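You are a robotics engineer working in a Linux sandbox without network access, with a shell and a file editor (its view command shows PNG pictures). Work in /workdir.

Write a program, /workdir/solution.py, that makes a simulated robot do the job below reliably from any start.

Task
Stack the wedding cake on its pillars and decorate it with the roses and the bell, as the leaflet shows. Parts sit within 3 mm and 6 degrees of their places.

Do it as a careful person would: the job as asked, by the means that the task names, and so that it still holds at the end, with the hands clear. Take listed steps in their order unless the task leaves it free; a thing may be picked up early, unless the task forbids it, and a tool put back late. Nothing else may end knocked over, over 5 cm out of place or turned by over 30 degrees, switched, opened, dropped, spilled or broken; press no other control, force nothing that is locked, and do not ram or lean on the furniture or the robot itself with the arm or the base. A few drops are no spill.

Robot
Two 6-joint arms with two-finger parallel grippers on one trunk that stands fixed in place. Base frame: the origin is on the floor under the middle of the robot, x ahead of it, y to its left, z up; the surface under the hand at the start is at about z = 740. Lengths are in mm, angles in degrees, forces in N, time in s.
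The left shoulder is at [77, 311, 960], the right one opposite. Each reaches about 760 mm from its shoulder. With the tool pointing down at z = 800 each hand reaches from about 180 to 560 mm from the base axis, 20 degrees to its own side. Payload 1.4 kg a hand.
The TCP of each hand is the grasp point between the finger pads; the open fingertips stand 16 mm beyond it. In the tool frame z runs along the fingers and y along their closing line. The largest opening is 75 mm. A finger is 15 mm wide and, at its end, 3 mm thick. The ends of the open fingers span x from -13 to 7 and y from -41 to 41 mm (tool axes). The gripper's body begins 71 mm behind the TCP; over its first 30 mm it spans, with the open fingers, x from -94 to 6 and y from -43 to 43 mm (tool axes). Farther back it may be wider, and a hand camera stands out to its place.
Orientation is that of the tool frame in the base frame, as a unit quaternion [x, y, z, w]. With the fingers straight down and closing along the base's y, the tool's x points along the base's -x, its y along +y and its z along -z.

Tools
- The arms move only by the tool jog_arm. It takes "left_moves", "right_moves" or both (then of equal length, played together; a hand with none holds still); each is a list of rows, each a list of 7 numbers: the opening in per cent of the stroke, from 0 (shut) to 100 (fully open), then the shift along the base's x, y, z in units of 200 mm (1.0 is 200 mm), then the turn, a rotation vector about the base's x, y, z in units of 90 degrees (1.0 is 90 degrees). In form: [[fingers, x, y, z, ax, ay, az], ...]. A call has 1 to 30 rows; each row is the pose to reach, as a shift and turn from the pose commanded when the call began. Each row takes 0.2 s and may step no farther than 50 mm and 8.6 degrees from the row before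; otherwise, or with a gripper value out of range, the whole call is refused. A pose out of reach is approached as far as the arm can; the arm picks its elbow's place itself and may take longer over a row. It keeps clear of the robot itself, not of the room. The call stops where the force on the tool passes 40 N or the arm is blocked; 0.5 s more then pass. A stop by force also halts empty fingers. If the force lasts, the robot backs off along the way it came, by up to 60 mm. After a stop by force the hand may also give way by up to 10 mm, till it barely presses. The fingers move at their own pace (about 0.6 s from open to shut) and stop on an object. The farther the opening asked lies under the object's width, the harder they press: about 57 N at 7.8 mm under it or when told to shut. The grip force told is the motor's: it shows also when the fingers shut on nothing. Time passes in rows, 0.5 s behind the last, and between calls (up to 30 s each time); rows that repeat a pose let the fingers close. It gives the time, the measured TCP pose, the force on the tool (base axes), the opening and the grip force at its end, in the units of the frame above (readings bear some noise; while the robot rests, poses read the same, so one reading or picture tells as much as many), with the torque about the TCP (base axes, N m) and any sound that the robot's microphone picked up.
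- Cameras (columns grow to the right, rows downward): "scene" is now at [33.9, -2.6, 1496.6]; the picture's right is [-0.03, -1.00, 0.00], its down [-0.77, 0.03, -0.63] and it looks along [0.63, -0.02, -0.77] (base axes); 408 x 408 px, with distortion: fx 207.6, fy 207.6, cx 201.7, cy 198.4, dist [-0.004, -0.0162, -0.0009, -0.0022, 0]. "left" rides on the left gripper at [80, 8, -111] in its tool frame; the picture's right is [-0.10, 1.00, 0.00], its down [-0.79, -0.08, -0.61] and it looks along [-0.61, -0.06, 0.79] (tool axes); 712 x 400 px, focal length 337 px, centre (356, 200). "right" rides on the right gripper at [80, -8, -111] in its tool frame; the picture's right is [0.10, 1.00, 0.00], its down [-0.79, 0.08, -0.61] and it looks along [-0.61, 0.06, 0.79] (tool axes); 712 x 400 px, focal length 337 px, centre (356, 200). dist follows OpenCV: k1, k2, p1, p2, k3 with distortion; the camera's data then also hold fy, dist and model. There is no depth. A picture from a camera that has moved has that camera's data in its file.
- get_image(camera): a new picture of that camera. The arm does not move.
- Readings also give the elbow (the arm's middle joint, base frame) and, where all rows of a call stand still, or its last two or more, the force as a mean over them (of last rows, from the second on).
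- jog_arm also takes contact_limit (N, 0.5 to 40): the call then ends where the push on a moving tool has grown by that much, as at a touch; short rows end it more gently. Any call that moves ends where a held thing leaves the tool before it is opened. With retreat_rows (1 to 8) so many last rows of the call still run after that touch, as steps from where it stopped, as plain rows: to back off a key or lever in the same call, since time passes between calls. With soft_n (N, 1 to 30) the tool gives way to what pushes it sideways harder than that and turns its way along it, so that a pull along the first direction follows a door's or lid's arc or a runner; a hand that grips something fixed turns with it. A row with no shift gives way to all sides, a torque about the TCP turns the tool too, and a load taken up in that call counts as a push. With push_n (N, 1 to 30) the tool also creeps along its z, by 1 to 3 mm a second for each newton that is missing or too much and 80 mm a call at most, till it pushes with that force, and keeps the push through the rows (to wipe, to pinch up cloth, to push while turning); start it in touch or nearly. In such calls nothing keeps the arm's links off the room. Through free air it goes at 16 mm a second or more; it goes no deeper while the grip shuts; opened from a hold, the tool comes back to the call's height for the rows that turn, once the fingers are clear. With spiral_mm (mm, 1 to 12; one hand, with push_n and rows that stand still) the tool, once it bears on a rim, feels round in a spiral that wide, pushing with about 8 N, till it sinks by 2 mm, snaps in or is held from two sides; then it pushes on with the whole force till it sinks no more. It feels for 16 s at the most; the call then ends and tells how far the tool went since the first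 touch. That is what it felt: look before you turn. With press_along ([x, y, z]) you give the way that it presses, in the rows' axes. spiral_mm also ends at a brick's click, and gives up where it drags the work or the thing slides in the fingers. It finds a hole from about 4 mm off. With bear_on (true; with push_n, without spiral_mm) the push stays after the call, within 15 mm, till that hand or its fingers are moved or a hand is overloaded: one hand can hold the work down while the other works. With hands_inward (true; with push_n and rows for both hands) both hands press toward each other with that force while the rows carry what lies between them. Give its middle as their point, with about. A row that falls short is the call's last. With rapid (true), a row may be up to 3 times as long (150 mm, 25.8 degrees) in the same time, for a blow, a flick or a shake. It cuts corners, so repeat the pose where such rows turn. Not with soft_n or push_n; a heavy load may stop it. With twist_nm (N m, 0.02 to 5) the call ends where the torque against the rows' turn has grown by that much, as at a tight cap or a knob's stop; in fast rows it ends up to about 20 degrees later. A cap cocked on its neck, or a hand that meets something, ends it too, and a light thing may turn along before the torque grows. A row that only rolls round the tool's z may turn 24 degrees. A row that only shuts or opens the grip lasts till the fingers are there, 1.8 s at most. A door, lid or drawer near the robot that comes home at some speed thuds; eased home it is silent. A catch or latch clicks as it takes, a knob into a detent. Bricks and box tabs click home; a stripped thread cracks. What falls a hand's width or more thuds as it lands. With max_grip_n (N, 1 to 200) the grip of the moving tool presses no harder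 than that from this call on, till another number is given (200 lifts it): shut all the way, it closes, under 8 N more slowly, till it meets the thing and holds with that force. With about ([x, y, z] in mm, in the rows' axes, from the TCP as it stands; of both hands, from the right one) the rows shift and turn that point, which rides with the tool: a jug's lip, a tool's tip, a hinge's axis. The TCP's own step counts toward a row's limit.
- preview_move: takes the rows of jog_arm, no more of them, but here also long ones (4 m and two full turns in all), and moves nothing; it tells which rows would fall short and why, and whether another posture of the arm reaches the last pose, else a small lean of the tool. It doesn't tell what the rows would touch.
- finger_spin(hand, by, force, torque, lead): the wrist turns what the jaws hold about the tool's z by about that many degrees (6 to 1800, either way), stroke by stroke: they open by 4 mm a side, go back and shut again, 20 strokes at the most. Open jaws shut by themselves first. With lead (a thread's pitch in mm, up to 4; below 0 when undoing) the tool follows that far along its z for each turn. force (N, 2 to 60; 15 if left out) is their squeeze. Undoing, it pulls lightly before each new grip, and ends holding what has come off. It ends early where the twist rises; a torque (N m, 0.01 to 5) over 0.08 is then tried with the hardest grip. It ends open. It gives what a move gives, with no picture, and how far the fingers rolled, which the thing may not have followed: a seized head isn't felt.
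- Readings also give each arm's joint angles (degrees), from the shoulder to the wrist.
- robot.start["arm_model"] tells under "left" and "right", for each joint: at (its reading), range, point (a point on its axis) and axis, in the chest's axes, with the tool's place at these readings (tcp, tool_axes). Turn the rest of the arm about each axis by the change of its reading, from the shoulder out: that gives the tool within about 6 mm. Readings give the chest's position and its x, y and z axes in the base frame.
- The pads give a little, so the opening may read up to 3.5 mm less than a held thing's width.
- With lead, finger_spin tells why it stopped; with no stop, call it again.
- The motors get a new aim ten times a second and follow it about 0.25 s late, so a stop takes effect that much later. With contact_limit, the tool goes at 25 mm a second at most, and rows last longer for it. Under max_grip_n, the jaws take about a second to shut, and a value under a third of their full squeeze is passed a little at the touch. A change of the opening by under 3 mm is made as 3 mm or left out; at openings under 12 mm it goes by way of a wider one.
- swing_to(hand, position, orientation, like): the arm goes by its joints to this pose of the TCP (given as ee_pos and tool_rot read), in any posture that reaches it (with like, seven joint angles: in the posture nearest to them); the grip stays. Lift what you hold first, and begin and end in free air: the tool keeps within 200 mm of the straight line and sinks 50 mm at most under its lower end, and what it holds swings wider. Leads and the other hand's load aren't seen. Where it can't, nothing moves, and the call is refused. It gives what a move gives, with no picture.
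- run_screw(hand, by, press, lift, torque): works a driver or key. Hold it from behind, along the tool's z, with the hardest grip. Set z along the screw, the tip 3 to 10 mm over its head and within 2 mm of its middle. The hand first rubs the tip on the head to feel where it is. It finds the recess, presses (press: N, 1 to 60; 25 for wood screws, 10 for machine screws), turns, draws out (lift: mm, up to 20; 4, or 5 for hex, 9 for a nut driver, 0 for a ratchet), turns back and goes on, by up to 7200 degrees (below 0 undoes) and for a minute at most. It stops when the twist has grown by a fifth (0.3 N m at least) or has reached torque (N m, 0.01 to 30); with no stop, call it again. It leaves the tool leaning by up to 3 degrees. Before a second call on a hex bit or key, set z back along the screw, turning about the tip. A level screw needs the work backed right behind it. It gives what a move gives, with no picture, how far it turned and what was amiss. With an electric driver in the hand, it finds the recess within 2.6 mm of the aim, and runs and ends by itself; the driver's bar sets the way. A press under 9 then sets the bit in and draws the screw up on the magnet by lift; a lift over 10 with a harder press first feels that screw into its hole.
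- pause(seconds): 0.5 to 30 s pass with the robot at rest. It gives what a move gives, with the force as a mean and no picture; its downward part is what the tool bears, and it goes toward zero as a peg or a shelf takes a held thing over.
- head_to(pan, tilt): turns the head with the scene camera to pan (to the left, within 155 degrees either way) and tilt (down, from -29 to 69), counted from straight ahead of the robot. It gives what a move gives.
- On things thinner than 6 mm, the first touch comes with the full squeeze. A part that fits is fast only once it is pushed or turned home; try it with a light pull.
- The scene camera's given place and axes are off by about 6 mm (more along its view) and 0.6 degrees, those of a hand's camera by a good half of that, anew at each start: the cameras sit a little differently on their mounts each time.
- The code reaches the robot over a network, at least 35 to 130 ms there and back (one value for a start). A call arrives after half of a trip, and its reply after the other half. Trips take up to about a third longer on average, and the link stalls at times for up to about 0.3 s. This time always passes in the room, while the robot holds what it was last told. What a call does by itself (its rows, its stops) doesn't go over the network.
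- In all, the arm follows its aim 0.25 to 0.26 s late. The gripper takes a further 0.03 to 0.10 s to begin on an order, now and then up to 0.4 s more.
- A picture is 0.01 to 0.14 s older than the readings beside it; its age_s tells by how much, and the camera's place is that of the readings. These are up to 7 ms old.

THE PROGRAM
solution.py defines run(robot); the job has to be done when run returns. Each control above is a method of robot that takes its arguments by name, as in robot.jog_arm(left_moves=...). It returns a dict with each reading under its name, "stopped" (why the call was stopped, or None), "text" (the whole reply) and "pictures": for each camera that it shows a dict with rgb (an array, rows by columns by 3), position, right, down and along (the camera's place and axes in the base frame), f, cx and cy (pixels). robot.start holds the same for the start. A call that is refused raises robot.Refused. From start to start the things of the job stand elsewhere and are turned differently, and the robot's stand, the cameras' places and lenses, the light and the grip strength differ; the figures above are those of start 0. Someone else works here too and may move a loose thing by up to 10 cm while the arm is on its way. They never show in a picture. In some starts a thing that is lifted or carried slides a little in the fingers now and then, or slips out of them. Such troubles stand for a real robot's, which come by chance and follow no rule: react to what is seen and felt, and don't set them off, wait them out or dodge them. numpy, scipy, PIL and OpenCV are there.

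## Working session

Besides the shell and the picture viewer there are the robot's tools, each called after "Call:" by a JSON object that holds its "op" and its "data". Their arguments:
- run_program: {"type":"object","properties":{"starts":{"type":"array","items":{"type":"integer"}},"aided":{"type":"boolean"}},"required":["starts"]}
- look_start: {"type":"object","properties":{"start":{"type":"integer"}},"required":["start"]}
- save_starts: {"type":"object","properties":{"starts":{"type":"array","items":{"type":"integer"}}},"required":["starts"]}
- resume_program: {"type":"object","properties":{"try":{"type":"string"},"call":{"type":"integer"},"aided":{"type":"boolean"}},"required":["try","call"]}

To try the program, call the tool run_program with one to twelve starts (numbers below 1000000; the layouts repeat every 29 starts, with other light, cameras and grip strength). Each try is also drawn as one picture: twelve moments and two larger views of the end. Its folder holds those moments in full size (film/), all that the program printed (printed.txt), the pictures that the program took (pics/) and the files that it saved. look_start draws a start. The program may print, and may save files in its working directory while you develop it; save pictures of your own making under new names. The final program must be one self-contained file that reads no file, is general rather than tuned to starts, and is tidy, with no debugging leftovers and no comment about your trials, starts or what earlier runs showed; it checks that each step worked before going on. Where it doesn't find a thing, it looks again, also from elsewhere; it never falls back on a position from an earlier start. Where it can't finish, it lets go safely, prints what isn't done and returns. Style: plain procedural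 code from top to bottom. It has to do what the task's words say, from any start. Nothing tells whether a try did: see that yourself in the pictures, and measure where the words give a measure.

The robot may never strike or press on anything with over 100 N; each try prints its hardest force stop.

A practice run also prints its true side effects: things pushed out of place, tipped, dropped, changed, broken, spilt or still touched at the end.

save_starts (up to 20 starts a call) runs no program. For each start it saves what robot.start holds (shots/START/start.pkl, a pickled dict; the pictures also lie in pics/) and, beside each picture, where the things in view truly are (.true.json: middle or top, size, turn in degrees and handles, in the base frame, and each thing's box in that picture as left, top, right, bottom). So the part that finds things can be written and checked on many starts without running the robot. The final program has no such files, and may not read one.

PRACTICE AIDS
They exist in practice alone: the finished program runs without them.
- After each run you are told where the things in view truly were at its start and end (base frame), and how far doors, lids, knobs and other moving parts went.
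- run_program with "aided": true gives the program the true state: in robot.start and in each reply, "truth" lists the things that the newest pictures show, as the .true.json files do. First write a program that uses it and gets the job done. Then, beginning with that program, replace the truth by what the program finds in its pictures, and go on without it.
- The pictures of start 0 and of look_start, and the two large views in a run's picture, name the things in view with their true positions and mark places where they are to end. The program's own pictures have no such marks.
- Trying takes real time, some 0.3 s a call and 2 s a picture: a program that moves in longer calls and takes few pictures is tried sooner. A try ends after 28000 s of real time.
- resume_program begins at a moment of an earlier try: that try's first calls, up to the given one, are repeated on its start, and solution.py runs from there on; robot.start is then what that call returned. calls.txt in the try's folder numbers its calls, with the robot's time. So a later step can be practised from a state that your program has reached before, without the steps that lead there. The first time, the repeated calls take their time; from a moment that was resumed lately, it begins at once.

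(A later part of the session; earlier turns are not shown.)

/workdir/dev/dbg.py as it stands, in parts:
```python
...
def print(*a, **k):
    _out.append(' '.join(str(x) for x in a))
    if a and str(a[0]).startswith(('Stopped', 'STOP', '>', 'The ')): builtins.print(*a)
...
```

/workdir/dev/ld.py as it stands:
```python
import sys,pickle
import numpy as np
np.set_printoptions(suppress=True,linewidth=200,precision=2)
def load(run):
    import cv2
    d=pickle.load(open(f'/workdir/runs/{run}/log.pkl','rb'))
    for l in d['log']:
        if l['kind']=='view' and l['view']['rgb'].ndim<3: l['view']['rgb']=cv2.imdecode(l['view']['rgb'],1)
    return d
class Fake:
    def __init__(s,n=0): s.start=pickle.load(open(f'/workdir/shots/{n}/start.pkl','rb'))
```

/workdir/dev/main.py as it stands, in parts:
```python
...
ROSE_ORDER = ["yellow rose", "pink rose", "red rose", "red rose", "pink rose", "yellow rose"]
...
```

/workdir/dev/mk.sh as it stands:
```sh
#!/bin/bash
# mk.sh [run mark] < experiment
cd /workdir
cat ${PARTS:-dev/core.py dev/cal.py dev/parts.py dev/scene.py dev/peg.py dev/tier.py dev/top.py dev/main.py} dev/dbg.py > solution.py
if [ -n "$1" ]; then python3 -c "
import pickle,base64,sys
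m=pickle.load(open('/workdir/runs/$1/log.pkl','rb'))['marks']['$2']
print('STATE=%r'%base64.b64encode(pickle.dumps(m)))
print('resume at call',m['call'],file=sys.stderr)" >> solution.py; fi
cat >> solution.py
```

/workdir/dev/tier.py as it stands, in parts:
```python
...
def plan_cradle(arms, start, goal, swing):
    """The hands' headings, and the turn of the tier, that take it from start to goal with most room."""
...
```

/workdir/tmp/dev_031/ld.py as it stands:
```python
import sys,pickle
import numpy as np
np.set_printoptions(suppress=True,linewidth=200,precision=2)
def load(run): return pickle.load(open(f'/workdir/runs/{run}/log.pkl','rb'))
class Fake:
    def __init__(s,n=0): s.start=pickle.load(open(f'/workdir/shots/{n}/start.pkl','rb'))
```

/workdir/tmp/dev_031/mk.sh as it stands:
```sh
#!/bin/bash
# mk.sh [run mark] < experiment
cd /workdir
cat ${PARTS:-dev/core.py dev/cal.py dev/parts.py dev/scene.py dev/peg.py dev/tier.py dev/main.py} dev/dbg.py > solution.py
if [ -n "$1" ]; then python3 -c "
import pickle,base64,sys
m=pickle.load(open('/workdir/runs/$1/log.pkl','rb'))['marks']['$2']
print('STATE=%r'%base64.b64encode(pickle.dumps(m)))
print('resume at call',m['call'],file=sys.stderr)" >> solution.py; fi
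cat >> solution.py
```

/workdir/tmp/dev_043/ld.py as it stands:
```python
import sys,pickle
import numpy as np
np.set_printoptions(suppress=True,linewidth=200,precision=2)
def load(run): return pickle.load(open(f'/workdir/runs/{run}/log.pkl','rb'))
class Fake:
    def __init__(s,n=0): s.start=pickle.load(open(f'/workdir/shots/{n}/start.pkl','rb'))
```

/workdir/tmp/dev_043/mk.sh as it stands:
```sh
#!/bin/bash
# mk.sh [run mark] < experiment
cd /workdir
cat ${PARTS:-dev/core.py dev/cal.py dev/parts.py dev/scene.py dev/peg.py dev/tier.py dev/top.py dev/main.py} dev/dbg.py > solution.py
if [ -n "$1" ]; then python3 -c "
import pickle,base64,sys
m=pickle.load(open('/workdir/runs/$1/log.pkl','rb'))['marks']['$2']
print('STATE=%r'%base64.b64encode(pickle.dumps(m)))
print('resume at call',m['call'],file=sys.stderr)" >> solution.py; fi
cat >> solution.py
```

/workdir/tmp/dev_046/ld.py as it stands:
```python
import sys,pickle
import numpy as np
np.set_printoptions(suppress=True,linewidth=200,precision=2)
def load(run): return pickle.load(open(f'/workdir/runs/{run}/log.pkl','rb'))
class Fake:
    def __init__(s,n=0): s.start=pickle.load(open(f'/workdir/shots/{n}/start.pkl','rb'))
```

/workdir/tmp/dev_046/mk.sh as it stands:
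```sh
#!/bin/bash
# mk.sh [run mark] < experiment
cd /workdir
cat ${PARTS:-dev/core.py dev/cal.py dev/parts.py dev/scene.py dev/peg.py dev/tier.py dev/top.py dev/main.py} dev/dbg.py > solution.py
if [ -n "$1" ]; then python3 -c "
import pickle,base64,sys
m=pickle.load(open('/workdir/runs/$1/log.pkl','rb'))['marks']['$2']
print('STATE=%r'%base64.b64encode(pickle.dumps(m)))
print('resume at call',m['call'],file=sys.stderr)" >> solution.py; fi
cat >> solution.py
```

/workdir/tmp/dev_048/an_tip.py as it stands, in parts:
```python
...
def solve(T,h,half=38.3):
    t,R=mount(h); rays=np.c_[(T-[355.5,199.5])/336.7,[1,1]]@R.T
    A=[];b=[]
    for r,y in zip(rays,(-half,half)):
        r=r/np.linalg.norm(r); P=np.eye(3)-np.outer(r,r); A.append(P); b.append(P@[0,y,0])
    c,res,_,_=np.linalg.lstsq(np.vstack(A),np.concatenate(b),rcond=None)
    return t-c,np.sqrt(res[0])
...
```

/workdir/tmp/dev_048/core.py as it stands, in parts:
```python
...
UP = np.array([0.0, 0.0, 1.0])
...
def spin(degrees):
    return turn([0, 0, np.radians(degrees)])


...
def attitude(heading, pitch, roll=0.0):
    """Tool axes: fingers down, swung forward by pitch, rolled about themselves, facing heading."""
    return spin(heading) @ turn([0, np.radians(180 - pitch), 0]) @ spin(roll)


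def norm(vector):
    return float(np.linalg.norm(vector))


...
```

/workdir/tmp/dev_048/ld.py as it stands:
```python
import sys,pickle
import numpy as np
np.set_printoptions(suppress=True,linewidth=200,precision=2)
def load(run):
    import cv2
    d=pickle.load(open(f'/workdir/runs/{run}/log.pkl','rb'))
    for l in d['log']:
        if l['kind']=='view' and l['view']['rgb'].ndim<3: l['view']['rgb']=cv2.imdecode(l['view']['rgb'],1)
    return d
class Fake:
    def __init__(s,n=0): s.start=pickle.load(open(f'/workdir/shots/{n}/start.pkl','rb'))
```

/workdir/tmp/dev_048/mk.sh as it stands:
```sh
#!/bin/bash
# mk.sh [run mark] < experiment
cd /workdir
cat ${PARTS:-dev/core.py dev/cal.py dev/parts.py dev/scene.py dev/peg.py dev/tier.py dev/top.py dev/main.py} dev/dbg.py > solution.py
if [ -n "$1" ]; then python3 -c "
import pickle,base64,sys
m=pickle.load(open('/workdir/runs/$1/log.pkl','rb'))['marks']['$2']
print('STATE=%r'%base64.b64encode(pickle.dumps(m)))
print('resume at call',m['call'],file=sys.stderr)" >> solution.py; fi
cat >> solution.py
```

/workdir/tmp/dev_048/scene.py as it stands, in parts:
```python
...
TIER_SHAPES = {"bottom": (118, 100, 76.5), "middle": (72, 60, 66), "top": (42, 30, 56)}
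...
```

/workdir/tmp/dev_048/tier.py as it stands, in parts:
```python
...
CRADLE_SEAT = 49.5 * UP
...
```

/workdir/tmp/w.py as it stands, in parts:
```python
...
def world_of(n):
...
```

```bash
cd /workdir; python3 - <<'E'
import re,glob,numpy as np
np.set_printoptions(suppress=True,precision=1,linewidth=200)
num=lambda s:[float(x) for x in re.findall(r'-?\d+\.\d*',s)]
for f in sorted(glob.glob('runs/04[4-8]_*/dbg.txt')):
    prev=None; out=[]; name=None
    for l in open(f):
        if l.startswith('plan'): name=l.split()[1]+l.split()[2][:3]
        if l.startswith('  took'): v=num(l); prev=np.array(v[1:4]); w=v[0]; first=True
        if l.startswith('  held'):
            v=num(l); g=np.array(v[1:4]); ax=np.array(v[4:7]); d=g-prev
            if np.linalg.norm(d)>(5.5 if first else 3.5) or abs(v[-1]-w)>0.5: out.append((name,first,d,round(v[-1]-w,1)))
            prev=g; first=False
    print(f,out)
E
grep -h "^  top" runs/04[6-8]_*/dbg.txt | cut -c1-60 | python3 -c "
import sys,re,numpy as np
a=np.array([[float(x) for x in re.findall(r'-?\d+\.\d*',l)][:5] for l in sys.stdin]); print(len(a), np.abs(a).max(0), a.std(0))"
```

```text
runs/045_start3/dbg.txt []
runs/046_start10/dbg.txt [('tallpil', True, array([-2.3,  0.5, -0.1]), -1.1), ('tallpil', False, array([ 0.3,  0.1, -1.3]), -1.1), ('yellowros', False, array([-1.4,  0.4,  4.6]), 0.0)]
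runs/046_start11/dbg.txt [('pinkros', False, array([-1.3,  0. ,  3.7]), 0.0), ('bell0', True, array([-1.6, -0.5,  5.3]), 0.0)]
runs/046_start13/dbg.txt []
runs/046_start17/dbg.txt []
runs/046_start18/dbg.txt []
runs/046_start9/dbg.txt []
runs/047_start35/dbg.txt []
runs/047_start39/dbg.txt [('yellowros', False, array([-1.6,  0.3,  4.6]), 0.0)]
runs/048_start33/dbg.txt [('shortpil', True, array([-0.4,  0.5, -4.8]), -0.6), ('shortpil', False, array([-0.2, -0.1,  0.7]), -0.6)]
runs/048_start34/dbg.txt []
runs/048_start35/dbg.txt []
runs/048_start37/dbg.txt []
runs/048_start38/dbg.txt []
runs/048_start41/dbg.txt [('bell0', False, array([-1.9,  0.3,  4.5]), 0.0)]
runs/048_start43/dbg.txt []
runs/048_start46/dbg.txt []
33 [0.56 0.79 2.01 1.42 2.5 ] [0.04867576 0.33040616 0.57975835 0.63506028 0.83082266]
```

```bash
cd /workdir; sed -i 's/^def find_pillars(\*a): return True/def find_pillars(*a,**k): return True/' tmp/kin.py; (timeout 500 python3 tmp/kin.py 5:0 13:0 > tmp/k0.txt 2>&1 &  timeout 500 python3 tmp/kin.py 17:0 6:0 > tmp/k1.txt 2>&1; wait); cut -c1-250 tmp/k0.txt tmp/k1.txt; dev/mk.sh < /dev/null; python3 -c "import ast;ast.parse(open('solution.py').read())"
```

```text
5:0 2.5/45 2.5/39 2.5/33 2.5/30 2.5/6 2.5/6 2.5/6 2.5/6 2.5/6 2.5/6 2.5/33 2.5/27 2.5/24 2.5/21 2.5/33 | 12.8 ['plant', 'decorate'] 87 3002
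     cradle ((1.902308250547506), array([-90.,  42.]), (2.0), (7.902308250547506))
13:0 2.5/36 2.5/30 2.5/30 2.5/21 2.5/21 2.5/30 2.5/6 2.5/6 2.5/6 2.5/6 2.5/42 2.5/36 2.5/36 2.5/30 2.5/36 | 13.6 ['plant', 'decorate'] 107 3164
     cradle ((9.0), array([-82.,  90.]), (1.0), (10.0))
17:0 2.5/36 2.5/33 2.5/33 2.5/33 2.5/24 2.2/18 2.5/6 2.5/6 2.5/6 2.5/6 2.5/42 2.5/39 2.5/36 2.5/33 2.5/33 | 14.9 ['plant', 'decorate'] 115 3001
     cradle ((7.0), array([-86.,  70.]), (-12.0), (10.0))
6:0 0.9/57 2.5/39 2.5/33 2.5/27 2.5/12 2.5/6 2.5/6 2.5/6 2.5/6 2.5/6 2.5/39 2.5/30 2.5/24 2.5/21 2.5/33 | 12.5 ['plant', 'decorate'] 88 2954
     cradle ((-1.8774585780882944), array([-86.,  50.]), (57.0), (9.622541421911706))
```

Call:
{"op": "run_program", "data": {"starts": [34,37,36,44,45,48]}}

```text
start 34: the program ran to its end; ended at 977 s after 464 calls; force stops 0; side effects: none; picture: runs/050_start34/film.png
truly, at the start (base frame, mm): bottom tier middle [386.0, -51.0, 778.0], turned -79.0 degrees; middle tier middle [430.0, 194.0, 773.0], turned -81.0 degrees; top tier middle [307.0, -264.0, 768.0], turned -79.0 degrees; bell topper middle [484.0, -436.0, 778.0], turned -90.0 degrees; tall pillar middle [629.0, 248.0, 793.0], turned -77.0 degrees; short pillar middle [576.0, 235.0, 788.0], turned -77.0 degrees; tall pillar middle [641.0, 197.0, 793.0], turned -77.0 degrees; short pillar middle [588.0, 185.0, 788.0], turned -77.0 degrees; tall pillar middle [653.0, 146.0, 793.0], turned -77.0 degrees; short pillar middle [600.0, 134.0, 788.0], turned -77.0 degrees; tall pillar middle [664.0, 96.0, 793.0], turned -77.0 degrees; short pillar middle [612.0, 83.0, 788.0], turned -77.0 degrees; rose pick middle [545.0, -316.0, 770.0], turned -90.0 degrees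; rose pick middle [484.0, -376.0, 770.0], turned -90.0 degrees; rose pick middle [485.0, -256.0, 770.0], turned -90.0 degrees; rose pick middle [544.0, -376.0, 770.0], turned -90.0 degrees
truly, at the end (base frame, mm): bottom tier middle [386.0, -51.0, 778.0], turned -79.0 degrees; middle tier middle [387.0, -51.0, 888.0], turned -79.0 degrees; top tier middle [387.0, -51.0, 967.0], turned -79.0 degrees; bell topper middle [386.0, -52.0, 1003.0], turned -36.0 degrees; tall pillar middle [348.0, -25.0, 820.0], turned -124.0 degrees; short pillar middle [362.0, -34.0, 919.0], turned -135.0 degrees; short pillar middle [403.0, -26.0, 919.0], turned -116.0 degrees; tall pillar middle [361.0, -89.0, 820.0], turned -90.0 degrees; short pillar middle [370.0, -76.0, 919.0], turned -109.0 degrees; tall pillar middle [425.0, -77.0, 820.0], turned -125.0 degrees; short pillar middle [412.0, -68.0, 919.0], turned -101.0 degrees; rose pick middle [357.0, 23.0, 817.0], turned -41.0 degrees; rose pick middle [345.0, -120.0, 817.0], turned -23.0 degrees; rose pick middle [315.0, -88.0, 817.0], turned -81.0 degrees; rose pick middle [306.0, -44.0, 817.0], turned 23.0 degrees; rose pick middle [322.0, -2.0, 817.0], turned -107.0 degrees

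start 37: the program ran to its end; ended at 976 s after 500 calls; force stops 0; side effects: none; picture: runs/050_start37/film.png
truly, at the start (base frame, mm): bottom tier middle [432.0, -62.0, 778.0], turned -93.0 degrees; middle tier middle [344.0, 213.0, 773.0], turned -120.0 degrees; top tier middle [322.0, -265.0, 768.0], turned -113.0 degrees; bell topper middle [446.0, -430.0, 778.0], turned -108.0 degrees; tall pillar middle [538.0, 286.0, 793.0], turned -81.0 degrees; short pillar middle [484.0, 278.0, 788.0], turned -81.0 degrees; tall pillar middle [545.0, 234.0, 793.0], turned -81.0 degrees; short pillar middle [492.0, 226.0, 788.0], turned -81.0 degrees; tall pillar middle [553.0, 183.0, 793.0], turned -81.0 degrees; short pillar middle [500.0, 175.0, 788.0], turned -81.0 degrees; tall pillar middle [561.0, 132.0, 793.0], turned -81.0 degrees; short pillar middle [508.0, 123.0, 788.0], turned -81.0 degrees; rose pick middle [539.0, -334.0, 770.0], turned -108.0 degrees; rose pick middle [464.0, -373.0, 770.0], turned -108.0 degrees; rose pick middle [500.0, -258.0, 770.0], turned -108.0 degrees; rose pick middle [521.0, -391.0, 770.0], turned -108.0 degrees
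truly, at the end (base frame, mm): bottom tier middle [333.0, -49.0, 778.0], turned -92.0 degrees; middle tier middle [334.0, -48.0, 888.0], turned -92.0 degrees; top tier middle [334.0, -47.0, 967.0], turned -92.0 degrees; bell topper middle [334.0, -48.0, 1003.0], turned -44.0 degrees; short pillar middle [314.0, -26.0, 919.0], turned -115.0 degrees; short pillar middle [356.0, -27.0, 919.0], turned -118.0 degrees; tall pillar middle [300.0, -79.0, 820.0], turned -107.0 degrees; short pillar middle [312.0, -68.0, 919.0], turned -108.0 degrees; tall pillar middle [365.0, -82.0, 820.0], turned -102.0 degrees; short pillar middle [354.0, -69.0, 919.0], turned -110.0 degrees; rose pick middle [321.0, 31.0, 817.0], turned -63.0 degrees; rose pick middle [277.0, -106.0, 817.0], turned -53.0 degrees; rose pick middle [255.0, -68.0, 817.0], turned -107.0 degrees; rose pick middle [256.0, -24.0, 817.0], turned -66.0 degrees; rose pick middle [281.0, 13.0, 817.0], turned -40.0 degrees; rose pick middle [316.0, -126.0, 817.0], turned -69.0 degrees

start 36: the program ran to its end; ended at 1008 s after 485 calls; force stops 0; side effects: none; picture: runs/050_start36/film.png
truly, at the start (base frame, mm): bottom tier middle [416.0, -47.0, 778.0], turned -84.0 degrees; middle tier middle [335.0, 222.0, 773.0], turned -100.0 degrees; top tier middle [339.0, -253.0, 768.0], turned -117.0 degrees; bell topper middle [471.0, -425.0, 778.0], turned -89.0 degrees; tall pillar middle [577.0, 278.0, 793.0], turned -97.0 degrees; short pillar middle [523.0, 285.0, 788.0], turned -97.0 degrees; tall pillar middle [571.0, 226.0, 793.0], turned -97.0 degrees; short pillar middle [517.0, 233.0, 788.0], turned -97.0 degrees; tall pillar middle [564.0, 175.0, 793.0], turned -97.0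 degrees; short pillar middle [511.0, 181.0, 788.0], turned -97.0 degrees; tall pillar middle [558.0, 123.0, 793.0], turned -97.0 degrees; short pillar middle [504.0, 130.0, 788.0], turned -97.0 degrees; rose pick middle [529.0, -305.0, 770.0], turned -89.0 degrees; rose pick middle [470.0, -365.0, 770.0], turned -89.0 degrees; rose pick middle [469.0, -245.0, 770.0], turned -89.0 degrees; rose pick middle [530.0, -365.0, 770.0], turned -89.0 degrees
truly, at the end (base frame, mm): bottom tier middle [416.0, -47.0, 778.0], turned -84.0 degrees; middle tier middle [417.0, -47.0, 888.0], turned -84.0 degrees; top tier middle [417.0, -47.0, 967.0], turned -83.0 degrees; bell topper middle [417.0, -47.0, 1003.0], turned -38.0 degrees; short pillar middle [436.0, -23.0, 919.0], turned -138.0 degrees; tall pillar middle [381.0, -17.0, 820.0], turned -129.0 degrees; short pillar middle [394.0, -27.0, 919.0], turned -124.0 degrees; tall pillar middle [388.0, -82.0, 820.0], turned -131.0 degrees; short pillar middle [399.0, -70.0, 919.0], turned -130.0 degrees; tall pillar middle [452.0, -75.0, 820.0], turned -121.0 degrees; short pillar middle [441.0, -65.0, 919.0], turned -117.0 degrees; rose pick middle [394.0, 31.0, 817.0], turned -44.0 degrees; rose pick middle [369.0, -112.0, 817.0], turned -25.0 degrees; rose pick middle [342.0, -77.0, 817.0], turned -83.0 degrees; rose pick middle [338.0, -32.0, 817.0], turned -39.0 degrees; rose pick middle [357.0, 7.0, 817.0], turned -15.0 degrees

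start 44: the program ran to its end; ended at 976 s after 478 calls; force stops 0; side effects: none; picture: runs/050_start44/film.png
truly, at the start (base frame, mm): bottom tier middle [431.0, -65.0, 778.0], turned -85.0 degrees; middle tier middle [402.0, 202.0, 773.0], turned -84.0 degrees; top tier middle [308.0, -282.0, 768.0], turned -108.0 degrees; bell topper middle [452.0, -419.0, 778.0], turned -98.0 degrees; tall pillar middle [587.0, 293.0, 793.0], turned -80.0 degrees; short pillar middle [534.0, 284.0, 788.0], turned -80.0 degrees; tall pillar middle [596.0, 242.0, 793.0], turned -80.0 degrees; short pillar middle [543.0, 233.0, 788.0], turned -80.0 degrees; tall pillar middle [606.0, 191.0, 793.0], turned -80.0 degrees; short pillar middle [552.0, 181.0, 788.0], turned -80.0 degrees; tall pillar middle [615.0, 140.0, 793.0], turned -80.0 degrees; short pillar middle [562.0, 130.0, 788.0], turned -80.0 degrees; rose pick middle [528.0, -309.0, 770.0], turned -98.0 degrees; rose pick middle [460.0, -360.0, 770.0], turned -98.0 degrees; rose pick middle [477.0, -241.0, 770.0], turned -98.0 degrees; rose pick middle [520.0, -368.0, 770.0], turned -98.0 degrees
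truly, at the end (base frame, mm): bottom tier middle [431.0, -65.0, 778.0], turned -85.0 degrees; middle tier middle [432.0, -64.0, 888.0], turned -85.0 degrees; top tier middle [432.0, -64.0, 967.0], turned -85.0 degrees; bell topper middle [432.0, -65.0, 1003.0], turned -48.0 degrees; tall pillar middle [396.0, -35.0, 820.0], turned -130.0 degrees; short pillar middle [409.0, -45.0, 919.0], turned -122.0 degrees; short pillar middle [451.0, -41.0, 919.0], turned -113.0 degrees; tall pillar middle [401.0, -100.0, 820.0], turned -103.0 degrees; short pillar middle [412.0, -88.0, 919.0], turned -125.0 degrees; tall pillar middle [466.0, -94.0, 820.0], turned -96.0 degrees; short pillar middle [454.0, -84.0, 919.0], turned -93.0 degrees; rose pick middle [410.0, 13.0, 817.0], turned -55.0 degrees; rose pick middle [382.0, -129.0, 817.0], turned -36.0 degrees; rose pick middle [356.0, -94.0, 817.0], turned -95.0 degrees; rose pick middle [353.0, -50.0, 817.0], turned -49.0 degrees; rose pick middle [372.0, -10.0, 817.0], turned -158.0 degrees

start 45: the program ran to its end; ended at 1016 s after 477 calls; force stops 0; side effects: none; picture: runs/050_start45/film.png
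truly, at the start (base frame, mm): bottom tier middle [446.0, -67.0, 778.0], turned -94.0 degrees; middle tier middle [320.0, 223.0, 773.0], turned -102.0 degrees; top tier middle [317.0, -266.0, 768.0], turned -105.0 degrees; bell topper middle [500.0, -449.0, 778.0], turned -81.0 degrees; tall pillar middle [614.0, 254.0, 793.0], turned -105.0 degrees; short pillar middle [562.0, 268.0, 788.0], turned -105.0 degrees; tall pillar middle [601.0, 204.0, 793.0], turned -105.0 degrees; short pillar middle [549.0, 218.0, 788.0], turned -105.0 degrees; tall pillar middle [588.0, 153.0, 793.0], turned -105.0 degrees; short pillar middle [535.0, 167.0, 788.0], turned -105.0 degrees; tall pillar middle [574.0, 103.0, 793.0], turned -105.0 degrees; short pillar middle [522.0, 117.0, 788.0], turned -105.0 degrees; rose pick middle [542.0, -322.0, 770.0], turned -81.0 degrees; rose pick middle [491.0, -390.0, 770.0], turned -81.0 degrees; rose pick middle [473.0, -271.0, 770.0], turned -81.0 degrees; rose pick middle [551.0, -381.0, 770.0], turned -81.0 degrees
truly, at the end (base frame, mm): bottom tier middle [446.0, -67.0, 778.0], turned -94.0 degrees; middle tier middle [447.0, -67.0, 888.0], turned -94.0 degrees; top tier middle [447.0, -67.0, 967.0], turned -93.0 degrees; bell topper middle [447.0, -66.0, 1003.0], turned -31.0 degrees; tall pillar middle [476.0, -102.0, 820.0], turned -120.0 degrees; short pillar middle [467.0, -89.0, 919.0], turned -149.0 degrees; tall pillar middle [412.0, -97.0, 820.0], turned -118.0 degrees; short pillar middle [425.0, -87.0, 919.0], turned -144.0 degrees; tall pillar middle [417.0, -32.0, 820.0], turned -133.0 degrees; short pillar middle [427.0, -45.0, 919.0], turned -135.0 degrees; short pillar middle [470.0, -47.0, 919.0], turned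 -124.0 degrees; rose pick middle [439.0, 13.0, 817.0], turned -38.0 degrees; rose pick middle [388.0, -123.0, 817.0], turned -35.0 degrees; rose pick middle [367.0, -83.0, 817.0], turned -26.0 degrees; rose pick middle [371.0, -39.0, 817.0], turned 6.0 degrees; rose pick middle [398.0, -4.0, 817.0], turned -8.0 degrees

start 48: the program ran to its end; ended at 938 s after 463 calls; force stops 0; side effects: none; picture: runs/050_start48/film.png
truly, at the start (base frame, mm): bottom tier middle [390.0, -66.0, 778.0], turned -95.0 degrees; middle tier middle [392.0, 200.0, 773.0], turned -95.0 degrees; top tier middle [304.0, -281.0, 768.0], turned -65.0 degrees; bell topper middle [469.0, -438.0, 778.0], turned -89.0 degrees; tall pillar middle [579.0, 298.0, 793.0], turned -94.0 degrees; short pillar middle [525.0, 302.0, 788.0], turned -94.0 degrees; tall pillar middle [575.0, 247.0, 793.0], turned -94.0 degrees; short pillar middle [521.0, 250.0, 788.0], turned -94.0 degrees; tall pillar middle [572.0, 195.0, 793.0], turned -94.0 degrees; short pillar middle [518.0, 199.0, 788.0], turned -94.0 degrees; tall pillar middle [568.0, 143.0, 793.0], turned -94.0 degrees; short pillar middle [514.0, 147.0, 788.0], turned -94.0 degrees; rose pick middle [468.0, -378.0, 770.0], turned -89.0 degrees; rose pick middle [466.0, -258.0, 770.0], turned -89.0 degrees; rose pick middle [528.0, -377.0, 770.0], turned -89.0 degrees; rose pick middle [526.0, -257.0, 770.0], turned -89.0 degrees
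truly, at the end (base frame, mm): bottom tier middle [390.0, -66.0, 778.0], turned -95.0 degrees; middle tier middle [391.0, -65.0, 888.0], turned -96.0 degrees; top tier middle [391.0, -65.0, 967.0], turned -97.0 degrees; bell topper middle [391.0, -65.0, 1003.0], turned -35.0 degrees; tall pillar middle [356.0, -94.0, 820.0], turned -170.0 degrees; short pillar middle [368.0, -83.0, 919.0], turned -147.0 degrees; short pillar middle [372.0, -41.0, 919.0], turned -135.0 degrees; short pillar middle [415.0, -46.0, 919.0], turned -113.0 degrees; tall pillar middle [420.0, -101.0, 820.0], turned -124.0 degrees; short pillar middle [410.0, -88.0, 919.0], turned -122.0 degrees; rose pick middle [385.0, 14.0, 817.0], turned -37.0 degrees; rose pick middle [332.0, -120.0, 817.0], turned -40.0 degrees; rose pick middle [312.0, -81.0, 817.0], turned -90.0 degrees; rose pick middle [316.0, -37.0, 817.0], turned -45.0 degrees; rose pick middle [343.0, -2.0, 817.0], turned -24.0 degrees; rose pick middle [369.0, -142.0, 817.0], turned -59.0 degrees
```

```bash
cd /workdir; head -30 runs/050_start37/dbg.txt | cut -c1-200; cat runs/050_start37/printed.txt; for r in 34 37 36 44 45 48; do echo == $r; grep -E "^cradle|rings|moved|STOP|route" runs/050_start$r/dbg.txt | cut -c1-140; grep bear runs/050_start$r/dbg.txt | sed 's/.*lag//' | tr '\n' ' '; echo; done
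```

```text
TEXT 2 
  tiers ['bottom'] (0.6559024453163147, array([426.75, -64.34, 740.  ]))
  tiers ['middle'] (0.7678942680358887, array([345.01, 210.71, 740.  ]))
  tiers ['top'] (0.7337693572044373, array([ 316.24, -266.17,  740.  ]))
head {'bottom': array([426.75, -64.34]), 'middle': array([345.01, 210.71]), 'top': array([ 316.24, -266.17])}
few [(0, 10)]
  tiers ['bottom'] (0.6616348624229431, array([329.67, -49.84, 740.  ]))
  tiers ['middle'] (0.7631814479827881, array([344.94, 210.85, 740.  ]))
  tiers ['top'] (0.7343810796737671, array([ 316.24, -266.17,  740.  ]))
head {'bottom': array([329.67, -49.84]), 'middle': array([344.94, 210.85]), 'top': array([ 316.24, -266.17])}
cal [(0, 10), (0, 5), (0, 9), (0, 9), (0, 9), (1, 8), (1, 8), (1, 7), (1, 9)] 47.128072318527224 [337.1  -62.85  -5.53] 
 [-4.38  0.34  0.41  2.74 -1.12  1.7   0.    0.09 -0.01  0.29  0.5   0.4   0.1  -0.24 -0.11  0.09] [  83.5    -6.96 -109.32] 
 [ 3.29 -0.63 -0.14 -5.77 -0.34  1.13 -0.    0.07 -0.01  0.41  0.48  0.4   0.12 -0.27  0.1  -0.11] [  76.25    4.15 -107.6 ]
  tiers ['bottom'] (0.6687218546867371, array([329.24, -50.13, 740.  ]))
MARK prepared 46
  tiers ['bottom'] (0.6598637104034424, array([329.67, -49.84, 740.  ]))
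  tiers ['middle'] (0.7597979307174683, array([344.94, 210.14, 740.  ]))
  tiers ['top'] (0.7384169101715088, array([ 316.24, -265.94,  740.  ]))
survey {'bottom': array([329.67, -49.84]), 'middle': array([344.94, 210.14]), 'top': array([ 316.24, -265.94])}
  stock short pillar 0.87 [505. 254. 790.]
  stock short pillar 0.85 [510. 203. 790.]
  stock short pillar 0.80 [514. 152. 790.]
  stock short pillar 0.70 [519. 102. 790.]
  stock tall pillar 0.64 [557. 259. 790.]
  stock tall pillar 0.63 [566. 158. 790.]
  stock tall pillar 0.60 [562. 208. 790.]
  stock tall pillar 0.52 [571. 107. 790.]
  seats [array([509., 254., 786.]), array([513., 202., 786.])]
plan tall pillar 1 room 2.5 hold 41 pitch 27 [-33]
  stand 0.62 [576.24 101.07 785.63]
== 34
cradle (np.float64(4.0), array([-90.,  42.]), np.float64(1.9308593000052525), np.float64(10.0))
  rings 0.129 [ 0.81  0.15 -0.75  0.  ] [0.078, 0.121, 0.16, 0.156]
  rings 0.119 [-0.73  2.96  0.93  0.15] [0.139, 0.093, 0.109, 0.138]
  rings 0.141 [-0.12 -0.12 -0.74 -0.41] [0.149, 0.137, 0.136, 0.143]
  rings 0.151 [-0.32 -0.56  0.96  0.  ] [0.138, 0.157, 0.155, 0.153]
  rings 0.141 [ 0.54  1.73 -0.69 -0.27] [0.132, 0.17, 0.1, 0.159]
  rings 0.087 [ 0.61  0.19  0.   -0.13] [0.114, -0.007, 0.08, 0.162]
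  rings 0.085 [ 0.21 -0.1   0.59  0.22] [0.07, 0.114, 0.004, 0.152]
 [3, 5]  [4, 5]  [4, 4]  [11, 20]  [13, 35]  [14, 38]  [16, 33]  [20, 22]  [16, 24]  [18, 24]  [18, 23]  [17, 23]  [16, 22]  [10, 11]  [2, 2]  [3, 2]  [5, 4] 
== 37
cradle (np.float64(5.0), array([-90.,  50.]), np.float64(28.24301635700553), np.float64(10.0))
  rings 0.105 [-0.42 -1.67 -1.22  1.42] [0.077, 0.128, 0.144, 0.072]
  rings 0.099 [ 1.59  2.5  -0.44  0.26] [0.116, 0.121, 0.087, 0.069]
  rings 0.074 [ 3.78 -0.12 -0.7   0.29] [0.068, 0.081, 0.073, 0.068]
  rings 0.092 [-0.76 -0.6   0.29 -0.13] [0.089, 0.109, 0.079, 0.09]
  rings 0.070 [-0.9  -0.75 -1.82 -0.4 ] [0.121, 0.135, 0.003, 0.022]
  rings 0.070 [2.4  4.19 0.   0.1 ] [0.114, 0.069, 0.049, 0.044]
  rings 0.080 [2.06 2.99 1.55 0.19] [0.152, 0.147, -0.002, 0.02]
 [3, 3]  [3, 3]  [4, 4]  [13, 23]  [15, 41]  [15, 41]  [14, 36]  [27, 16]  [26, 20]  [24, 15]  [24, 16]  [25, 14]  [23, 14]  [12, 8]  [2, 2]  [2, 2]  [3, 3] 
== 36
cradle (np.float64(7.5), array([-82.,  78.]), np.float64(15.82826135731871), np.float64(10.0))
  rings 0.115 [2.4  0.42 0.01 0.38] [0.116, 0.085, 0.139, 0.118]
  rings 0.123 [-0.54  3.76 -1.73  0.1 ] [0.139, 0.154, 0.106, 0.094]
  rings 0.098 [ 1.68 -0.84 -2.21 -0.18] [0.094, 0.117, 0.084, 0.095]
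  rings 0.117 [-0.68 -0.44  0.77 -0.13] [0.107, 0.137, 0.106, 0.12]
  rings 0.086 [-1.82  0.63 -1.11 -0.02] [0.147, 0.156, 0.004, 0.036]
  rings 0.051 [1.92 2.59 0.   0.59] [0.085, 0.0, 0.058, 0.062]
  rings 0.066 [-0.5  -0.26  1.76 -0.32] [0.144, 0.089, -0.0, 0.03]
 [3, 3]  [3, 3]  [5, 4]  [11, 20]  [11, 37]  [13, 37]  [12, 33]  [26, 16]  [26, 17]  [27, 15]  [25, 16]  [25, 16]  [23, 16]  [10, 12]  [3, 4]  [1, 2]  [4, 4] 
== 44
cradle (np.float64(6.5), array([-90.,  62.]), np.float64(-0.7594619070040096), np.float64(10.0))
  rings 0.068 [ 1.06  0.25 -0.35 -0.26] [0.039, 0.056, 0.099, 0.078]
  rings 0.086 [ 2.55  5.49 -0.28  0.36] [0.092, 0.073, 0.075, 0.103]
  rings 0.058 [ 2.41 -0.84 -2.43  0.18] [0.066, 0.058, 0.066, 0.041]
  rings 0.078 [-1.68 -0.84  2.69 -0.19] [0.074, 0.092, 0.07, 0.073]
  rings 0.066 [-0.73  0.88 -2.99  1.17] [0.114, 0.127, -0.001, 0.024]
  rings 0.062 [ 2.59  4.32  0.   -1.12] [0.161, 0.004, 0.049, 0.032]
  rings 0.081 [2.1  2.58 1.74 0.42] [0.146, 0.162, 0.002, 0.012]
 [3, 3]  [4, 3]  [4, 4]  [12, 22]  [14, 41]  [14, 41]  [17, 36]  [20, 21]  [19, 25]  [21, 22]  [21, 22]  [21, 21]  [19, 20]  [13, 11]  [5, 3]  [3, 1]  [6, 4] 
== 45
cradle (np.float64(8.5), array([-78.,  90.]), np.float64(8.059048617785457), np.float64(10.0))
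  rings 0.081 [ 1.29  0.06 -0.23  0.36] [0.071, 0.105, 0.064, 0.085]
  rings 0.079 [-0.96  2.32 -0.85  0.49] [0.105, 0.05, 0.093, 0.068]
  rings 0.044 [-0.12 -0.6  -0.64 -0.44] [0.04, 0.036, 0.053, 0.045]
  rings 0.042 [-0.23 -0.6   0.18 -0.44] [0.038, 0.038, 0.047, 0.042]
  rings 0.041 [-0.12 -1.08  0.04 -0.56] [0.039, 0.045, 0.041, 0.039]
  rings 0.046 [-0.29 -0.12 -0.22 -0.56] [0.051, 0.046, 0.047, 0.037]
  rings 0.060 [ 0.   -0.92  0.54  0.  ] [0.067, 0.048, 0.072, 0.054]
  rings 0.058 [-0.15  0.33 -0.22 -0.4 ] [0.078, 0.036, 0.104, 0.013]
  rings 0.077 [ 0.99 -0.19  0.    0.56] [0.133, 0.051, 0.031, 0.092]
  rings 0.086 [-0.34  0.78 -0.96  0.15] [0.133, -0.002, 0.148, 0.065]
 [3, 3]  [2, 4]  [4, 4]  [8, 17]  [11, 33]  [11, 34]  [11, 30]  [26, 17]  [26, 18]  [25, 16]  [26, 16]  [26, 15]  [24, 15]  [10, 12]  [3, 4]  [3, 1]  [5, 5] 
== 48
cradle (np.float64(6.0), array([-94.,  54.]), np.float64(0.23831376532666582), np.float64(10.0))
  rings 0.111 [ 1.59  0.   -1.6   0.2 ] [0.098, 0.137, 0.07, 0.139]
  rings 0.083 [ 1.86  3.53 -0.2  -0.74] [0.103, 0.078, 0.068, 0.082]
  rings 0.055 [ 2.47  0.12 -1.4   0.  ] [0.05, 0.056, 0.061, 0.055]
  rings 0.072 [-1.64 -0.4   1.63  0.13] [0.073, 0.069, 0.081, 0.066]
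  rings 0.085 [ 0.67 -0.54  1.01 -0.43] [0.059, 0.058, 0.117, 0.105]
  rings 0.074 [-0.67  0.    0.    0.06] [0.092, 0.059, 0.01, 0.134]
  rings 0.086 [ 1.36  0.5  -1.36 -0.4 ] [0.045, -0.002, 0.161, 0.138]
 [3, 4]  [5, 5]  [4, 4]  [13, 20]  [14, 39]  [15, 42]  [15, 35]  [18, 22]  [16, 23]  [18, 23]  [18, 23]  [17, 23]  [16, 21]  [11, 11]  [3, 2]  [3, 1]  [5, 3] 
```

View /workdir/runs/050_start37/film.png

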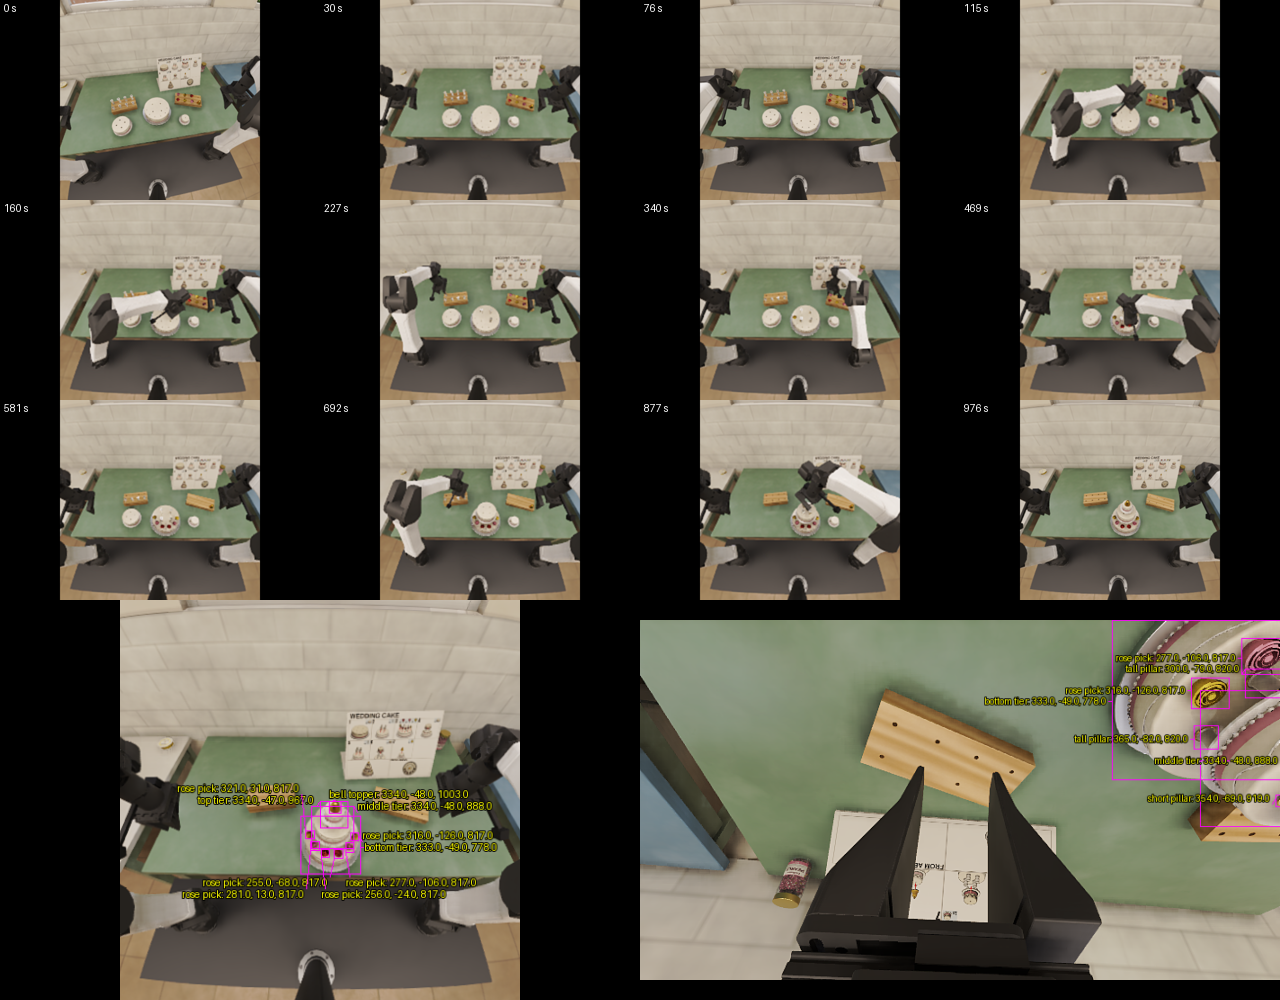

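```bash
cd /workdir; cat > tmp/f1.py <<'E'
exec(open('/workdir/tmp/w.py').read())
import builtins
np.set_printoptions(suppress=True,precision=0,linewidth=200)
def print(*a,**k): pass
def mark(*a,**k): pass
def free(W,name,p):
    r=TIER_SHAPES[name][0]
    if p[0]-r<195: return False
    for k,t in W['tiers'].items():
        if k!=name and norm(t['top'][:2]-p)<r+TIER_SHAPES[k][0]+8: return False
    return all(norm(np.array(q[:2])-p)>r+33 for s in W['racks'].values() for q in s)
if __name__=='__main__':
  for n in map(int,sys.argv[2:]):
    out=[]
    for a in range(0,360,45):
        W=world_of(n); name=sys.argv[1]; t=W['tiers'][name]; p=t['top'][:2]+92*spin(a)[:2,0]
        if not free(W,name,p): out.append('  -   '); continue
        t['top'][:2]=p; b,m=W['tiers']['bottom'],W['tiers']['middle']
        b['filled']={**{k:'tall pillar' for k in range(4)},**dict(enumerate(ROSE_ORDER,4))}
        W['stock']['left']=[s for s in W['stock']['left'] if s[0]!='tall pillar']; W['stock']['right']=W['stock']['right'][-1:]
        for A in (L,R): A['q']=solve(A,np.array([290,A['sign']*380,1010.]),attitude(0,10),A['q'],0)
        try: h,tu=plan_cradle([L,R],m['top']-55*UP,b['top']+CRADLE_SEAT,b['yaw']-m['yaw']); out.append('ok%4d'%tu)
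        except Failed: out.append(' FAIL ')
    builtins.print(n,world_of(n)['tiers'][name]['top'][:2],' '.join(out),flush=True)
E
(timeout 560 python3 tmp/f1.py middle 0 1 2 3 4 5 6 7 8 9 10 11 > tmp/k0.txt 2>&1 & timeout 560 python3 tmp/f1.py bottom 0 1 2 3 4 5 6 7 8 9 10 11 > tmp/k1.txt 2>&1; wait); cat tmp/k0.txt; echo; cat tmp/k1.txt
```

```text
0 [357. 212.]   -    ok   2 ok   2 ok   2   -    ok   2   -      -   
1 [351. 221.] ok  22 ok  22 ok  22 ok  22   -    ok  22   -      -   
2 [417. 221.]   -      -    ok -30 ok -30 ok -30 ok -30   -      -   
3 [334. 208.]   -      -    ok   0 ok   0   -    ok   0   -      -   
4 [364. 216.]   -      -    ok -24 ok -24 ok -24 ok -24 ok -24 ok  66
5 [430. 194.]   -      -    ok   2 ok   2 ok   2   -      -     FAIL 
6 [428. 225.]   -      -     FAIL  ok -33 ok -33 ok  57   -     FAIL 
7 [335. 222.]   -    ok  16 ok  16  FAIL    -    ok  16   -    ok  16
8 [344. 213.]   -      -    ok  27 ok  27   -    ok  27 ok  27   -   
9 [347. 203.]   -      -    ok -15 ok -15   -    ok -15   -      -   
10 [338. 216.]   -      -    ok  15 ok  15   -    ok  15 ok  15   -   

0 [407. -27.] ok   2   -      -      -    ok   2   -      -      -   
1 [429. -33.] ok  22   -      -      -    ok  22 ok  22   -      -   
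2 [386. -53.] ok -30 ok  60   -     FAIL    -      -      -      -   
3 [409. -49.] ok   0   -      -      -    ok   0   -      -      -   
4 [469. -54.] ok -24 ok -24 ok -24 ok -24 ok -24   -      -      -   
5 [386. -51.] ok   2   -      -     FAIL    -      -      -      -   
6 [387. -44.] ok -33 ok  57   -     FAIL    -      -      -    ok -33
7 [416. -47.] ok  16   -      -     FAIL  ok  16   -      -      -   
8 [432. -62.] ok  27   -      -    ok  27 ok  27   -      -      -   
9 [393. -56.] ok -15   -      -      -      -      -      -      -   
10 [463. -36.] ok  15   -      -      -    ok  15   -      -    ok  15
11 [467. -54.] ok  11   -      -      -    ok  11 ok  11   -    ok  11
```

```bash
cd /workdir; cat dev/views.py; python3 - <<'E'
exec(open('/workdir/tmp/w.py').read())
d=load('050_start45'); c=d['marks']['shorts']['call']
V=[l for l in d['log'] if l['kind']=='view' and l['call']>c][:2]
d=load('050_start34'); c=d['marks']['shorts']['call']
V+=[l for l in d['log'] if l['kind']=='view' and l['call']>c][:2]
im=[l['view']['rgb'][...,::-1] for l in V]
cv2.imwrite('tmp/m.png',np.vstack([np.hstack(im[:2]),np.hstack(im[2:])]))
for l in V: print(l['view']['at'],l['view']['white'])
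E
```

```text
import sys; sys.path.insert(0,'/workdir/dev')
from ld import *
import cv2
# views.py run cols scale tagregex [first last] 
import re
run,cols,scale,rx=sys.argv[1],int(sys.argv[2]),float(sys.argv[3]),sys.argv[4]
V=[(i,l) for i,l in enumerate([l for l in load(run)['log'] if l['kind']=='view']) if re.search(rx,'%s %s'%(l['side'],l['tag']))]
if len(sys.argv)>5: V=[v for v in V if int(sys.argv[5])<=v[0]<=int(sys.argv[6])]
ims=[]
for i,l in V:
    im=l['view']['rgb'][::-1,::-1,::-1].copy()
    im=cv2.resize(im,None,fx=scale,fy=scale,interpolation=cv2.INTER_CUBIC if scale>1 else cv2.INTER_AREA)
    cv2.putText(im,'%d %s %s'%(i,l['side'],l['tag']),(4,14),0,0.5,(255,0,0),1); ims.append(im)
while len(ims)%cols: ims.append(np.zeros_like(ims[0]))
cv2.imwrite('/workdir/tmp/m.png',np.vstack([np.hstack(ims[i:i+cols]) for i in range(0,len(ims),cols)]))
[ 325.61 -146.93 1111.07] [1.04 1.   0.89]
[ 325.82 -147.54 1110.57] [1.04 1.   0.89]
[ 282.48 -140.23 1110.04] [1.08 1.   0.92]
[ 296.14 -126.67 1086.13] [1.08 1.   0.92]
```

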